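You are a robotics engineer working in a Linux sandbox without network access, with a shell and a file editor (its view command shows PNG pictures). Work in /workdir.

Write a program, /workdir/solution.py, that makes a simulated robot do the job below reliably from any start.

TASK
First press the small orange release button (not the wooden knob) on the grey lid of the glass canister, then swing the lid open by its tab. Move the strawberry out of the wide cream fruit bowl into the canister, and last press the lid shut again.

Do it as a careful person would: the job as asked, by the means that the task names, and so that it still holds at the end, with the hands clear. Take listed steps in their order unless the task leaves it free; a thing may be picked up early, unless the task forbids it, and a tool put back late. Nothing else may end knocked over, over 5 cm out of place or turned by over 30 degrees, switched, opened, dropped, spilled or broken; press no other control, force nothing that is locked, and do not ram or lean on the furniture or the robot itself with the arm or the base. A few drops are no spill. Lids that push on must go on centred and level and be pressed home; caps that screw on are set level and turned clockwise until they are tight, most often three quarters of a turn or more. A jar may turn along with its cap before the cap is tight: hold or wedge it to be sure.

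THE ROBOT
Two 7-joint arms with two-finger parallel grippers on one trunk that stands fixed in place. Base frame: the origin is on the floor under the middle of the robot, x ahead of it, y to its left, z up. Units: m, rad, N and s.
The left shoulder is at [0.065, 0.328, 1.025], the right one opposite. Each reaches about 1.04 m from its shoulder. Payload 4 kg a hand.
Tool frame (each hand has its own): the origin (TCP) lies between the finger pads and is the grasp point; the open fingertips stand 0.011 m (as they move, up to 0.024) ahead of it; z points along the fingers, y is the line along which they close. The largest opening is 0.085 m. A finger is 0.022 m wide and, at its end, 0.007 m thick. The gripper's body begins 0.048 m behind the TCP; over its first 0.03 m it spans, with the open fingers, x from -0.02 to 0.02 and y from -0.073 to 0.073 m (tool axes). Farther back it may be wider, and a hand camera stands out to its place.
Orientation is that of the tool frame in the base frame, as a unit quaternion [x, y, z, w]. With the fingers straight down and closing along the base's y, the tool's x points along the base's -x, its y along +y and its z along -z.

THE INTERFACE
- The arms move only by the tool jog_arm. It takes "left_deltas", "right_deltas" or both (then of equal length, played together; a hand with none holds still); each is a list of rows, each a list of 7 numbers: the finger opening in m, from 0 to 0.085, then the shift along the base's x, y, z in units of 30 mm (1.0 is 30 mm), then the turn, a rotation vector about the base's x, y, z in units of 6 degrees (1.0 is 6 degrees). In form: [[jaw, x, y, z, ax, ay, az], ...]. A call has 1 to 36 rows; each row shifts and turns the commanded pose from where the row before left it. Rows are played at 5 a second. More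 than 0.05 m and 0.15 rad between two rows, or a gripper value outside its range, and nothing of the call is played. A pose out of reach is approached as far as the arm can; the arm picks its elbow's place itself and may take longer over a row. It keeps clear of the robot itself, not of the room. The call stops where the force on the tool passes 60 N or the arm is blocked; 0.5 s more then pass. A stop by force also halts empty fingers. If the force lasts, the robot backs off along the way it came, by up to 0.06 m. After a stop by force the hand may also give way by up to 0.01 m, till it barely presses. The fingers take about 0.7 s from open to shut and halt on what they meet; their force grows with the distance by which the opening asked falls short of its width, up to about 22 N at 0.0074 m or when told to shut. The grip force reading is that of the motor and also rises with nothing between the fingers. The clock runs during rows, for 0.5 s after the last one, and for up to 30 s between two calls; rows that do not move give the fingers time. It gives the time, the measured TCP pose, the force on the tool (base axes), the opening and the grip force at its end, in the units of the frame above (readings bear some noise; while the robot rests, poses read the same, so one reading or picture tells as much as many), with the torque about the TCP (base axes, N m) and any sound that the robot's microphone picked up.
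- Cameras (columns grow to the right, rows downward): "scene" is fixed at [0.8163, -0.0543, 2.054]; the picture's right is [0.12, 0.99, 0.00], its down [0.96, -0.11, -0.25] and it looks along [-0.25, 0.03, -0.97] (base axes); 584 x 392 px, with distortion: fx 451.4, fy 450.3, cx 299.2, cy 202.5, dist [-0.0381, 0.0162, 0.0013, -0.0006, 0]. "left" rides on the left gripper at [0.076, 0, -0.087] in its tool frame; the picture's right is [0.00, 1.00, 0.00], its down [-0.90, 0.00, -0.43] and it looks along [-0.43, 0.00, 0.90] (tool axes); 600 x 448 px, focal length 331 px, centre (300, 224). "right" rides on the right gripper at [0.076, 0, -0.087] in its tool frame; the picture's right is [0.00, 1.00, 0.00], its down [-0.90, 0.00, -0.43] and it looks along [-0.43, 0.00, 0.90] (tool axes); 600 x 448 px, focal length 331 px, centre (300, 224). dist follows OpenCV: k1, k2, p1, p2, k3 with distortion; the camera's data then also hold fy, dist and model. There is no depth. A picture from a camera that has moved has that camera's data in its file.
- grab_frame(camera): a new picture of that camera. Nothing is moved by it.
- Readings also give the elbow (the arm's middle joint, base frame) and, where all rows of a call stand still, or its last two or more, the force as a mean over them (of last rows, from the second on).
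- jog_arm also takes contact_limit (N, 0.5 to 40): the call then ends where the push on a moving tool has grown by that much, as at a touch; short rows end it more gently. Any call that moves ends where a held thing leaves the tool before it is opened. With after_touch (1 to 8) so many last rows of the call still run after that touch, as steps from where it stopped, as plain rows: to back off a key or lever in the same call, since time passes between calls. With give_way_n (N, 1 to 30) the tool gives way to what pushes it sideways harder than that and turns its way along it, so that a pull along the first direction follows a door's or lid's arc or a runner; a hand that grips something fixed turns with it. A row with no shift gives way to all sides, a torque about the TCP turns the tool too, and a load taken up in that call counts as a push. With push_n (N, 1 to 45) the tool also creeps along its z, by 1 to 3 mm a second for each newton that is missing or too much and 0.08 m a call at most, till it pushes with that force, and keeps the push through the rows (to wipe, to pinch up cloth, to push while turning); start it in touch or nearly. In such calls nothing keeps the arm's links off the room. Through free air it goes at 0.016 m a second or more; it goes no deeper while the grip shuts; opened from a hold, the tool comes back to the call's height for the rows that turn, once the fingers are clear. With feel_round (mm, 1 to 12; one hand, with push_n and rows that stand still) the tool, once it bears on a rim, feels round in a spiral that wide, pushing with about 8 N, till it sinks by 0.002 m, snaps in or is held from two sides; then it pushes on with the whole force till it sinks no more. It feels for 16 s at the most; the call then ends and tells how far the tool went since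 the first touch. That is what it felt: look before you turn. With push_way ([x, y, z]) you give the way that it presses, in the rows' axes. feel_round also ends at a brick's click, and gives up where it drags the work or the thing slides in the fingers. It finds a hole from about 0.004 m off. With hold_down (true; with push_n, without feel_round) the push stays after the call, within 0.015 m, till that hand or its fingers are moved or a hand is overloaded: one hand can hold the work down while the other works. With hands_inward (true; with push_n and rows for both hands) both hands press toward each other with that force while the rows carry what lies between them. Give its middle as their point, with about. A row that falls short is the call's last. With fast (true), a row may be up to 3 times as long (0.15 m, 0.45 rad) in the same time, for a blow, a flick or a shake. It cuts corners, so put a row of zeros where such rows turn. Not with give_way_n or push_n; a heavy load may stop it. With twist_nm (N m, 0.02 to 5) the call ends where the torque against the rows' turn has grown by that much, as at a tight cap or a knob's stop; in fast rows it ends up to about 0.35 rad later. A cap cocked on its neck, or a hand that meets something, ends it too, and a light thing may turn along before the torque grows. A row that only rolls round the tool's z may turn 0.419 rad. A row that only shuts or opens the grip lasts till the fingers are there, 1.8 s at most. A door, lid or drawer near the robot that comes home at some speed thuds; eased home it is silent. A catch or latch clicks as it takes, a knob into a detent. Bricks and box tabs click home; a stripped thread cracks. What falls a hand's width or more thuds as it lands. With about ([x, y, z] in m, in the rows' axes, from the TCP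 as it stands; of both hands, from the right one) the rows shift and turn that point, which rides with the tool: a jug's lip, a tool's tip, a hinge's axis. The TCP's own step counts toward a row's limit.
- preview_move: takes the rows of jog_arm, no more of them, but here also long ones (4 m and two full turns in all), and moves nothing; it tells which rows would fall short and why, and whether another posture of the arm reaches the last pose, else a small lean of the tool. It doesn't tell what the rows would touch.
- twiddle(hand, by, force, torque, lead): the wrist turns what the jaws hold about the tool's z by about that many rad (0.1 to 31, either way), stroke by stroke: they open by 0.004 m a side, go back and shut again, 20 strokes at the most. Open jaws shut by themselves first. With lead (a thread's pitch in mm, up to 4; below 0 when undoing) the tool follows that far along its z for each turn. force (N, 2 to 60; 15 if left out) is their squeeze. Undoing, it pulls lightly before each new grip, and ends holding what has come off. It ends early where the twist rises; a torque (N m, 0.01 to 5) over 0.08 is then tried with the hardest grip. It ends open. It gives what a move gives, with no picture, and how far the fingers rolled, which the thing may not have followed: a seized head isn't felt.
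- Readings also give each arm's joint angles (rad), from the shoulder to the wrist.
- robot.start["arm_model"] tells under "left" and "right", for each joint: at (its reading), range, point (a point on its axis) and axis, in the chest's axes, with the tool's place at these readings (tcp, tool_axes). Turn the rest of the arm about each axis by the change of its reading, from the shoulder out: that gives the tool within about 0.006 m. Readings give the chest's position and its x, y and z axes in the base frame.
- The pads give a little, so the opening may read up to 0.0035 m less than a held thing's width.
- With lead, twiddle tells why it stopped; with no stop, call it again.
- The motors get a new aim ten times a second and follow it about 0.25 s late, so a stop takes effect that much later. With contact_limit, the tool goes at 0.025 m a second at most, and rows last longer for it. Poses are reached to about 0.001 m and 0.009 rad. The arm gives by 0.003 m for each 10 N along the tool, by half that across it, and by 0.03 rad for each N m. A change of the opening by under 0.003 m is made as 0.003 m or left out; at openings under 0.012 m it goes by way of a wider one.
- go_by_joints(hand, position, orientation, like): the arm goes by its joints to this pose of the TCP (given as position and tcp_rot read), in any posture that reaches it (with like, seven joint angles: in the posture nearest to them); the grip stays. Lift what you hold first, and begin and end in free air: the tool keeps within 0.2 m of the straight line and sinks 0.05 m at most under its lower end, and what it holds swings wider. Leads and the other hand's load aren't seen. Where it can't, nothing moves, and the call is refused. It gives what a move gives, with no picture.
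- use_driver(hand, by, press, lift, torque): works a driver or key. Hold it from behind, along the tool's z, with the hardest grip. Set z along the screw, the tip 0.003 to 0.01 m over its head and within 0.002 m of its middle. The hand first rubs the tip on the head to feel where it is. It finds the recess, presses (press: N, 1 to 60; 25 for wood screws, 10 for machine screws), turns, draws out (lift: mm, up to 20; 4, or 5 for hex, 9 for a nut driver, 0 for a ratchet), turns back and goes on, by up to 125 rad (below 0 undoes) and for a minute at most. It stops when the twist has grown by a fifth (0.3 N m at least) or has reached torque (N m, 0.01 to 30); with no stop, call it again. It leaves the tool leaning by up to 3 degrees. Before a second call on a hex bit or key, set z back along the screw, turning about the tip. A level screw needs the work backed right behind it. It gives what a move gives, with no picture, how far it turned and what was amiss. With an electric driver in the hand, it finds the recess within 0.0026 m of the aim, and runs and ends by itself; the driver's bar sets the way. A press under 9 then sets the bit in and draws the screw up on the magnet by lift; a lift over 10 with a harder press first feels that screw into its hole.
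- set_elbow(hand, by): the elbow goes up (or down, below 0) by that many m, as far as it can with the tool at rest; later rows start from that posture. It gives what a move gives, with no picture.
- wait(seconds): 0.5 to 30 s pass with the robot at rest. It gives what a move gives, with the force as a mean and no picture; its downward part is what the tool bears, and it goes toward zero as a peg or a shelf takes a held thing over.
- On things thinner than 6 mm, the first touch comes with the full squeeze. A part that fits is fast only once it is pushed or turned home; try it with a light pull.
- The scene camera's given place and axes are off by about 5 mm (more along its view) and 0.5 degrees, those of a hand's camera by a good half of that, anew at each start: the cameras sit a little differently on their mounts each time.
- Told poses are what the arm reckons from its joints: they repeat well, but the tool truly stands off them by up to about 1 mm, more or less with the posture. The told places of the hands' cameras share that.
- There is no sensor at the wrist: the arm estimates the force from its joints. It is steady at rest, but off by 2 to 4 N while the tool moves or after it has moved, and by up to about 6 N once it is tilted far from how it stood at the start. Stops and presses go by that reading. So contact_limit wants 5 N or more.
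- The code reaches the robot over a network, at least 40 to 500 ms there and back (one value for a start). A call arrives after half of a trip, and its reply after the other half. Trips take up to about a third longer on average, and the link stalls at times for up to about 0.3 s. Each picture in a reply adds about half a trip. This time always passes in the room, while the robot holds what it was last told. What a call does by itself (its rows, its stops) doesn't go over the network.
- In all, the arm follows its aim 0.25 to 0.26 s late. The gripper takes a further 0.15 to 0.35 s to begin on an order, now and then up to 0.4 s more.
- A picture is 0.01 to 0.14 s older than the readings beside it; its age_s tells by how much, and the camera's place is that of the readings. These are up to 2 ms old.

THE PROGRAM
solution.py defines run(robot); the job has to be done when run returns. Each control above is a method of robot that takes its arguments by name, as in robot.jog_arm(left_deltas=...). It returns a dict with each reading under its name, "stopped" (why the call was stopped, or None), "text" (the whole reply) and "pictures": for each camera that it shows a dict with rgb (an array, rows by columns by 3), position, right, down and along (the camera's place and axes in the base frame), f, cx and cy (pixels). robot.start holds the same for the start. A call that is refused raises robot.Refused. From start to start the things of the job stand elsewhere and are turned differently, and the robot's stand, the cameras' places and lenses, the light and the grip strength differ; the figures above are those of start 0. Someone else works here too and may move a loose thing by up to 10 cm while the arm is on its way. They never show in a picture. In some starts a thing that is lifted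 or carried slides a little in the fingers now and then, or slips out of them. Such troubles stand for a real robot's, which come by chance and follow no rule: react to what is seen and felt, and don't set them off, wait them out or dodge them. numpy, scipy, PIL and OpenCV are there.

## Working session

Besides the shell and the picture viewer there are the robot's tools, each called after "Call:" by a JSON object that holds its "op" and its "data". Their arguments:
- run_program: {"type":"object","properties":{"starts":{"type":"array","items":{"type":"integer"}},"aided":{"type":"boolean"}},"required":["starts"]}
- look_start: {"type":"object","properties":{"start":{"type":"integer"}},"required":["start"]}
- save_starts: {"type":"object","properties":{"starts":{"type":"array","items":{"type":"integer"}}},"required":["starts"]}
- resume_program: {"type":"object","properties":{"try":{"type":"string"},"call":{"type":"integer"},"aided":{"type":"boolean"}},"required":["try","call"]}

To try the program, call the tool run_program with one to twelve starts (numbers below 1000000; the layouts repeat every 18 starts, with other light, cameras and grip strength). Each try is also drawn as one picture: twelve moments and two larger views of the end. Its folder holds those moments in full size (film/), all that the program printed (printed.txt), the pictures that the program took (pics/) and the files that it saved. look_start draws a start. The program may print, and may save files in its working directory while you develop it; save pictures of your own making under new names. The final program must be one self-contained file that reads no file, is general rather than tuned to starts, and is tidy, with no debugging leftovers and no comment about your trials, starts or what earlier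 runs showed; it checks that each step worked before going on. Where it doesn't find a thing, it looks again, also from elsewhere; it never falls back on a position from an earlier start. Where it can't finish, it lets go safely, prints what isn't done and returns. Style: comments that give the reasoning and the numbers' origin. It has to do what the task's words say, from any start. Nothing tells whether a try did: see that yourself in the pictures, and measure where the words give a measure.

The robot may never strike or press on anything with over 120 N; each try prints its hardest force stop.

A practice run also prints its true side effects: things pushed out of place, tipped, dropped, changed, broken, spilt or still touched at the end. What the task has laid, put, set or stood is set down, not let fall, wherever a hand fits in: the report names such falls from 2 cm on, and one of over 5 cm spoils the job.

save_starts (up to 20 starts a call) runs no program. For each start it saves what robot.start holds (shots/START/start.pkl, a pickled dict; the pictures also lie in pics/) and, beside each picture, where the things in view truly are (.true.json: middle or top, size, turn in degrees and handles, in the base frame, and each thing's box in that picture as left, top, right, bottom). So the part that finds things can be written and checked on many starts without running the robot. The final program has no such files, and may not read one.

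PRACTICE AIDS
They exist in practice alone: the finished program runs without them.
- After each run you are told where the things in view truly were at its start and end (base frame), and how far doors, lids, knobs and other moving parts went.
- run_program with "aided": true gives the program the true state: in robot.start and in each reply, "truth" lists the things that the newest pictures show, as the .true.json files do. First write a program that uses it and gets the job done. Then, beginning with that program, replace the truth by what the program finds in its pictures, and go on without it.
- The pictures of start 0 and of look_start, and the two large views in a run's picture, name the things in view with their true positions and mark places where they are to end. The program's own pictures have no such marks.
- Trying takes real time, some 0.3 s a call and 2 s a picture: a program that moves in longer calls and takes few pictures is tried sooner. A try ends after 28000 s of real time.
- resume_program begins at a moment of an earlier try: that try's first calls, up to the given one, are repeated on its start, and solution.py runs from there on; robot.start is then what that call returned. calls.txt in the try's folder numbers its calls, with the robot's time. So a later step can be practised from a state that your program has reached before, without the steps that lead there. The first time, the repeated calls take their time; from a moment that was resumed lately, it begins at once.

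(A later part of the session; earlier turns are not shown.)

View /tmp/chk110.png

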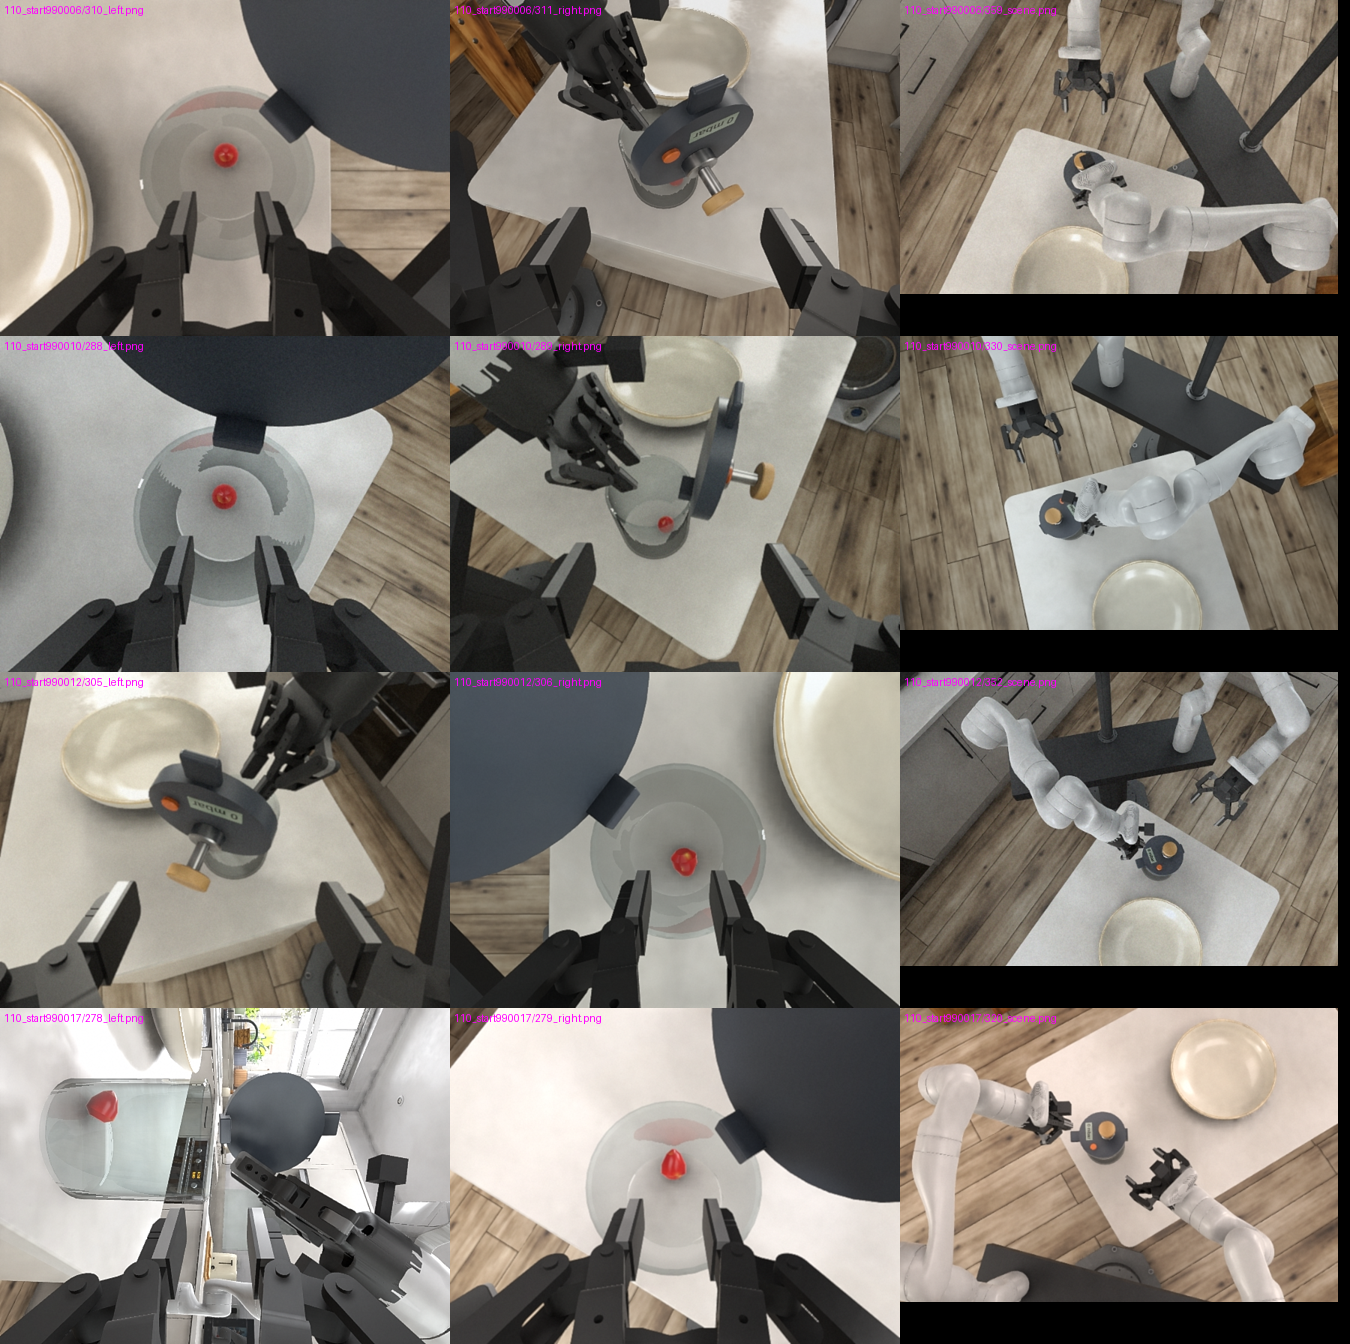

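```bash
cd /workdir; grep -n "^def \|^class \|    def \|print(" solution.py | sed -n 1,140p; echo; awk '/def .*berry|def run/{f=1} f' solution.py | tail -330
```

```text
23:class Trouble(Exception):
27:class Slip(Trouble):
31:class Blocked(Trouble):
35:def unit(v):
40:def turn(axis, angle):
47:def apply(rot, v):
51:def flip(rot):
55:def grid(*axes):
60:def leaning(heading, lean, roll=0.0):
65:class Chain:
68:    def __init__(self, start, side):
85:    def forward(self, q):
96:    def inverse(self, position, axes, swivel, wrist):
123:    def follow(self, q, position, axes):
138:    def margin(self, q):
141:    def link_balls(self, q):
150:def tip_reach(opening):
158:def hand_shape(opening):
182:def hand_hull(opening):
189:def place(balls, position, axes):
195:def ball_gap(these, those):
227:def part_distance(points, part):
234:def wall_distance(points, centre, wall):
242:def lid_frame(centre, yaw, angle):
248:class World:
251:    def __init__(self):
257:    def state(self):
261:    def state(self, state):
265:    def counter(self):
269:    def middle(self):
273:    def in_glass(self, point):
276:    def floor(self, point):
281:    def lid(self, angle=None):
284:    def gap(self, balls, angle=None, touch=()):
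300:def within(value, low, high, soft):
305:class View:
308:    def __init__(self, camera, picture, mount, balls):
332:    def local(self, points):
337:    def pixels(self, points):
343:    def eye(self):
346:    def rays(self, pixels):
352:    def at_height(self, pixels, height):
357:    def hide(self, target):
368:def sample(image, pixels):
373:def search(score, states, spread):
383:def circle(radius, count, middle=(0, 0, 0)):
389:def on_lid(states, local):
394:def lid_score(view, states):
412:def search_lid(views, seeds, spread):
419:def on_canister(state, local, glass):
425:def outlines(view, state):
459:def find_edges(view, state, reach):
491:def fit_canister(views, state, doubt, mount_doubt):
499:    def unpack(x):
507:    def misses(x, edges):
512:    def errors(x, edges, soft):
528:def best_fit(views, guesses, doubt, mount_doubt):
537:def rim_score(view, centres, counter):
546:def red_patches(view):
561:class Eyes:
564:    def __init__(self, robot, arms, world):
569:    def shoot(self, cameras=CAMERAS):
575:    def discover_canister(self, views):
596:    def calibrate(self, views):
606:    def seeds(self, views, spread):
613:    def find_canister(self, views):
620:    def find_bowl(self, views):
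627:        def score(centres):
636:    def find_berry(self, views):
652:    def berry_in_hand(self, arm):
660:    def look_at_canister(self):
665:    def look_at_berry(self):
674:class Arm:
677:    def __init__(self, robot, side):
686:    def read(self, reply):
694:    def call(self, method, **arguments):
707:    def balls(self, q=None):
713:    def jog(self, rows, **options):
716:    def rows(self, positions, axes, step):
726:    def trace(self, positions, axes, step=0.012):
732:    def move(self, position, axes=None, step=0.012):
742:    def shift(self, by, step=0.012):
745:    def grip(self, opening):
751:    def mean_squeeze(self):
759:    def push_down(self, force, rows, hold=False):
767:    def hop(self, q):
781:def lacking(value, wanted):
785:def gap_cost(gap, need):
790:def self_gap(arm, q, avoid):
797:def best_plan(world, arm, position, axes, cost, avoid=NOTHING, sloth=0.15):
825:def cheapest(plans, what):
832:def hand_gap(world, opening, position, axes, angle=None, touch=()):
836:def in_reach(arm, point, axes, on_tool):
842:def plan_view(world, arm, target, avoid, best_roll=0.0, best_back=0.18):
856:def plan_press(world, arm, spots, avoid=NOTHING, swing=0.0):
894:def fork_poses(world, fork, angles):
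900:def plan_fork(world, arm, end):
928:def plan_pick(world, arm):
949:def plan_drop(world, arm, sloth=0.0):
969:def plan_unlatch(world, arms):
983:def plan_route(world, arm, goal):
987:    def room(q):
996:    def need(q):
1001:    def free(a, b):
1005:    def length(a, b):
1037:class Job:
1038:    def __init__(self, robot):
1047:    def travel(self, arm, goal):
1055:    def watch(self, arm, avoid=NOTHING, **wishes):
1060:    def stand_back(self):
1066:    def go(self, plan, opening):
1076:    def close_in(self, plan, look, stages):
1094:    def approach(self, planner, opening, look, stages=2):
1102:    def either_arm(self, planner, what, *arguments):
1108:    def touching(self, plan):
1118:    def press_till_click(self, spots, what, forces):
1130:    def forking(self, plan):
1132:        def pose(back):
1145:    def swing(self, plan, end, step):
1150:    def lift_tab(self, plan):
1169:    def unlatch(self, force):
1187:    def swing_lid(self, end):
1197:    def plan_carry(self):
1207:    def holds_berry(self):
1212:    def squeeze_berry(self, arm):
1231:    def pick_berry(self):
1242:    def set_down(self, plan):
1255:    def survey(self, tries):
1270:    def press_button(self, tries):
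1274:    def open_lid(self, tries):
1284:    def move_berry(self, tries):
1304:    def shut_lid(self, tries):
1315:    def attempt(self, step):
1326:                print(f"Trouble: {trouble}.")
1331:    def finish(self):
1340:            print(f"The hands stay where they are: {trouble}.")
1343:def run(robot):
1351:    print("Not done: " + ", ".join(name for _, name in steps) + "." if steps else "Done.")

            (leaving if out else arriving).append(via)
            for partner in sorted(arriving if out else leaving, key=lambda q: np.linalg.norm(q - via))[:4]:
                if free(via, partner):
                    return [via, partner, goal] if out else [partner, via, goal]
    raise Trouble(f"the {arm.side} arm has no free way")


SAME_PLACE = 0.015  # a plan is shifted along with its thing up to this far, and made anew beyond
SHUT_SPOTS = [(0.048, 0.0, LID_TOP), (0.042, -0.02, LID_TOP)]  # over the catch, yet inside the glass's foot
ON_CATCH = rad(2.6)  # an unlatched lid rests on its catch at this angle; pictures tell angles to about half a degree
OPEN_ENOUGH = rad(88)  # from here on the lid stays up by itself
MOTOR_SHARE = 0.45  # the grip's motor shows this much of what bears on a finger, by the arm's own force reading
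TRIES = 5


class Job:
    def __init__(self, robot):
        self.world = World()
        self.arms = Arm(robot, "left"), Arm(robot, "right")
        self.arms[0].other, self.arms[1].other = self.arms[::-1]
        self.eyes = Eyes(robot, self.arms, self.world)
        self.carrier, self.pick = None, None  # the arm that has the berry, and the plan by which it took it

    # ---- getting about

    def travel(self, arm, goal):
        """Short hops keep the arm on the straight joint runs that were checked."""
        arm.goal = goal
        for via in plan_route(self.world, arm, goal):
            hops = int(np.abs(via - arm.q).max() / 0.6) + 1
            for q in np.linspace(arm.q, via, hops + 1)[1:]:
                arm.hop(q)

    def watch(self, arm, avoid=NOTHING, **wishes):
        plan = plan_view(self.world, arm, self.world.middle, np.vstack([avoid, arm.other.balls()]), **wishes)
        self.travel(arm, cheapest([plan], "a view of the canister").q[0])
        arm.grip(OPEN)

    def stand_back(self):
        """The nearer hand goes first, since it may be in the other's way; one with the berry stays over the counter."""
        for arm in sorted(self.arms, key=lambda arm: np.linalg.norm(arm.position - self.world.middle)):
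            if arm is not self.carrier:
                self.watch(arm)

    def go(self, plan, opening):
        """To a plan's first pose, while the other hand keeps out of the way with its camera on the canister."""
        arm, other = plan.arm, plan.arm.other
        busy = arm.balls(plan.q).reshape(-1, 4)
        x, y, z = (self.world.middle - other.position) @ other.axes
        if np.hypot(x, y) > 0.06 or z < 0.15 or ball_gap(other.balls(), busy) < ARM_GAP:
            self.watch(other, busy)
        self.travel(arm, plan.q[0])
        arm.grip(opening)

    def close_in(self, plan, look, stages):
        """Look again from the first poses of a plan. False, with the hand backed off, if the thing has moved."""
        origin = anchor = plan.anchor()
        for stage in range(stages):
            if stage:
                plan.arm.move(plan.position[stage])
            try:
                look()
            except Trouble:
                plan.arm.move(plan.position[0])
                raise
            drift, anchor = plan.anchor() - anchor, plan.anchor()
            if np.linalg.norm(anchor - origin) > SAME_PLACE:
                plan.arm.move(plan.position[0])
                return False
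            plan.position = plan.position + drift
        return True

    def approach(self, planner, opening, look, stages=2):
        for _ in range(TRIES):
            plan = planner()
            self.go(plan, opening)
            if self.close_in(plan, look, stages):
                return plan
        raise Trouble("what the hand was after kept moving")

    def either_arm(self, planner, what, *arguments):
        return lambda: cheapest([planner(self.world, arm, *arguments) for arm in self.arms], what)

    # ---- touching the lid

    @contextmanager
    def touching(self, plan):
        """Come down to the spot that the fingertips hover over; whatever happens, they leave it afterwards."""
        try:
            plan.arm.move(plan.position[-1] + 0.004 * UP, step=0.006)
            yield
        finally:
            # The arm gives by about 1 mm a newton, so it rises by that much before its place is read again.
            plan.arm.shift((0.008 + 0.001 * abs(plan.arm.force[2])) * UP)
            plan.arm.move(plan.position[0] + 0.015 * UP, step=0.02)

    def press_till_click(self, spots, what, forces):
        """Press with each force in turn, long enough for air to stream in; True once a click is heard."""
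        plan = self.approach(self.either_arm(plan_press, what, spots), SHUT, self.eyes.look_at_canister)
        clicks = plan.arm.clicks
        with self.touching(plan):
            for force in forces:
                plan.arm.push_down(force, 36)
                if plan.arm.clicks > clicks:
                    return True
        return False

    @contextmanager
    def forking(self, plan):
        """Take the tab between the fingers; whatever happens, they leave it afterwards."""
        def pose(back):
            position, axes = fork_poses(self.world, plan.fork, [self.world.angle])
            return position[0] - back * axes[0][:, 2], axes[0]

        try:
            plan.arm.move(*pose(0.045))
            plan.arm.move(*pose(0.0), step=0.008)
            plan.arm.grip(FORK_NARROW)
            yield
        finally:
            plan.arm.grip(FORK_WIDE)
            plan.arm.move(*pose(STANDOFF))

    def swing(self, plan, end, step):
        angles = np.linspace(self.world.angle, end, int(abs(end - self.world.angle) / step) + 2)
        plan.arm.trace(*fork_poses(self.world, plan.fork, angles))
        self.world.angle = end

    def lift_tab(self, plan):
        """Raise the tab degree by degree till the catch lets go, which makes no sound.

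        A tab that is well up under little load is free. Latched, it gets as high only by tipping the held canister,
        and that takes over 10 N.
        """
        arm = plan.arm
        start, height, at_rest = self.world.angle, arm.position[2], arm.force[2]
        for degrees in range(1, 17):
            self.swing(plan, start + rad(degrees), rad(2))
            rise = arm.position[2] - height - arm.opening / 2 + LID_PARTS["tab"][1][2]
            load = (at_rest - arm.force[2] + arm.squeeze / MOTOR_SHARE) / 2  # both readings are rough
            if rise > 0.009 and load < 8.5:
                return
            if rise > 0.013 or load > 25:
                break
        self.swing(plan, start, rad(1))
        raise Trouble("the catch did not let go")

    def unlatch(self, force):
        """One hand holds the canister down while the other lifts the lid out of its catch and lays it on it."""
        for _ in range(TRIES):
            pair = plan_unlatch(self.world, self.arms)
            self.go(pair.fork, FORK_WIDE)
            pair.hold.arm.grip(SHUT)
            self.travel(pair.hold.arm, pair.hold.q[0])
            if self.close_in(pair.hold, self.eyes.look_at_canister, 2):
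                break
        else:
            raise Trouble("the canister kept moving")
        with self.forking(pair.fork):
            with self.touching(pair.hold):
                pair.hold.arm.push_down(force, 15, hold=True)
                self.lift_tab(pair.fork)
            self.swing(pair.fork, ON_CATCH, rad(1))
        self.eyes.look_at_canister()

    def swing_lid(self, end):
        plan = self.approach(self.either_arm(plan_fork, "the tab", end), FORK_WIDE, self.eyes.look_at_canister, 1)
        with self.forking(plan):
            self.swing(plan, max(end, rad(12)), rad(3))
            if end < self.world.angle:
                self.swing(plan, end, rad(1))  # eased down on its catch
        self.eyes.look_at_canister()

    # ---- handling the berry

    def plan_carry(self):
        picks = []
        for arm in self.arms:
            pick = plan_pick(self.world, arm)
            drop = pick and plan_drop(self.world, arm)
            if drop:
                pick.cost += drop.cost / 3
                picks.append(pick)
        return cheapest(picks, "the strawberry")

    def holds_berry(self):
        if self.carrier and not self.eyes.berry_in_hand(self.carrier):
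            self.carrier = None
        return self.carrier is not None

    def squeeze_berry(self, arm):
        """Feel for the berry in very small steps, and stop at a squeeze of three to six times its weight of 0.12 N.

        Soft food dents from 7 N on, and these jaws go to 20 N once they are asked a millimetre under a thing's
        width. No picture tells the width between the pads that well. The squeeze is unsteady, so less of it is
        asked with each step after the first touch, which ends the search within about half a millimetre.
        """
        opening = np.clip(self.world.berry_width, BERRY_WIDTH, BERRY_HEIGHT) + 0.0025  # on its side it is wider
        since_touch = 0
        while opening > BERRY_WIDTH - 0.005:
            arm.grip(opening + 0.0035)  # the fingers make no step under 3 mm
            arm.grip(opening)
            squeeze = arm.mean_squeeze()
            if squeeze >= max(0.75 - 0.1 * since_touch, 0.35):
                return
            if since_touch or squeeze >= 0.2:  # empty fingers read 0.1 N
                since_touch += 1
            opening -= 0.0001 if since_touch else 0.0002

    def pick_berry(self):
        plan = self.pick = self.approach(self.plan_carry, BERRY_WIDE, self.eyes.look_at_berry)
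        try:
            plan.arm.move(plan.position[-1], step=0.006)
            self.carrier = plan.arm
            self.squeeze_berry(plan.arm)
        finally:
            plan.arm.move(plan.position[0], step=0.01)
        if not self.holds_berry():
            raise Trouble("the strawberry did not come up with the fingers")

    def set_down(self, plan):
        """Along a plan to its end, let go of the berry there, and come back."""
        arm = plan.arm
        try:
            arm.move(plan.position[-1], step=0.005)
            arm.grip(max(arm.jaw + 0.004, BERRY_WIDTH + 0.003))
        finally:
            arm.move(plan.position[0], step=0.01)
        if self.holds_berry():
            raise Trouble("the strawberry did not leave the fingers")

    # ---- the steps; tries counts the earlier attempts at a step

    def survey(self, tries):
        """The scene camera shows roughly where things are; then the hands look closely, each in three poses."""
        if tries and self.world.centre is None:
            for arm in self.arms:  # higher up and turned inward, the hands' cameras see more of the room
                arm.move(arm.position + 0.06 * UP, turn(EZ, -0.2 * arm.chain.outward) @ arm.axes)
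        views = self.eyes.shoot()
        self.eyes.discover_canister(views)
        for roll, back in ((rad(60), 0.3), (rad(-60), 0.18), (0.0, 0.18)):
            for arm in self.arms:
                self.watch(arm, best_roll=roll * arm.chain.outward, best_back=back)
            views += self.eyes.shoot(CAMERAS if roll == 0 else CAMERAS[1:])
        self.eyes.calibrate(views)
        self.eyes.find_berry(views)
        self.eyes.find_bowl(views)

    def press_button(self, tries):
        if not self.press_till_click([BUTTON_TOP], "the button", (16, 24, 32)):
            raise Trouble("the button did not click")

    def open_lid(self, tries):
        if self.world.angle < ON_CATCH / 2:
            self.unlatch(min(38 + 7 * tries, 45))
            if self.world.angle < ON_CATCH / 2:
                raise Trouble("the lid is still latched")
        if self.world.angle < OPEN_ENOUGH:
            self.swing_lid(WIDE_OPEN)
            if self.world.angle < OPEN_ENOUGH:
                raise Trouble("the lid is not wide open")

    def move_berry(self, tries):
        if not self.carrier:
            self.eyes.look_at_berry()
            if self.world.in_glass(self.world.berry):
                return
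            self.open_lid(tries)
            self.pick_berry()
        arm = self.carrier
        self.eyes.look_at_canister()
        # The posture changes little with the berry in the fingers, or the wrist would swing it high.
        plan = self.approach(lambda: cheapest([plan_drop(self.world, arm, sloth=0.8)], "the canister's mouth"), arm.jaw,
                             self.eyes.look_at_canister)
        if not self.holds_berry():
            arm.move(plan.position[0])
            raise Trouble("the strawberry is no longer between the fingers")
        self.set_down(plan)
        self.eyes.look_at_berry()
        if not self.world.in_glass(self.world.berry):
            raise Trouble("the strawberry is not in the canister")

    def shut_lid(self, tries):
        self.eyes.look_at_canister()
        if self.world.angle > 2 * ON_CATCH:
            self.swing_lid(ON_CATCH)
            if self.world.angle > 2 * ON_CATCH:
                raise Trouble("the lid is not down")
        clicked = self.press_till_click(SHUT_SPOTS, "the lid", (20, 30, 42))
        self.eyes.look_at_canister()
        if self.world.angle > (ON_CATCH if clicked else ON_CATCH / 3):
            raise Trouble("the lid is not latched")

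    def attempt(self, step):
        """After trouble both hands look anew from other places, and the step goes on from what they see."""
        for tries in range(TRIES):
            try:
                if tries and self.world.bowl is not None:
                    self.holds_berry()
                    self.stand_back()
                    self.eyes.look_at_canister()
                step(tries)
                return True
            except Trouble as trouble:
                print(f"Trouble: {trouble}.")
                for arm in self.arms:
                    arm.shunned += [] if arm.goal is None else [arm.goal]
        return False

    def finish(self):
        """A berry that is still held goes back where it was taken; then the hands clear away."""
        try:
            if self.carrier:
                self.go(self.pick, self.carrier.jaw)
                self.set_down(self.pick)
            if self.world.centre is not None:
                self.stand_back()
        except Trouble as trouble:
            print(f"The hands stay where they are: {trouble}.")


def run(robot):
    job = Job(robot)
    steps = [(job.survey, "find the things"), (job.press_button, "press the release button"),
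             (job.open_lid, "open the lid"), (job.move_berry, "put the strawberry into the canister"),
             (job.shut_lid, "press the lid shut")]
    while steps and job.attempt(steps[0][0]):
        steps.pop(0)
    job.finish()
    print("Not done: " + ", ".join(name for _, name in steps) + "." if steps else "Done.")
```

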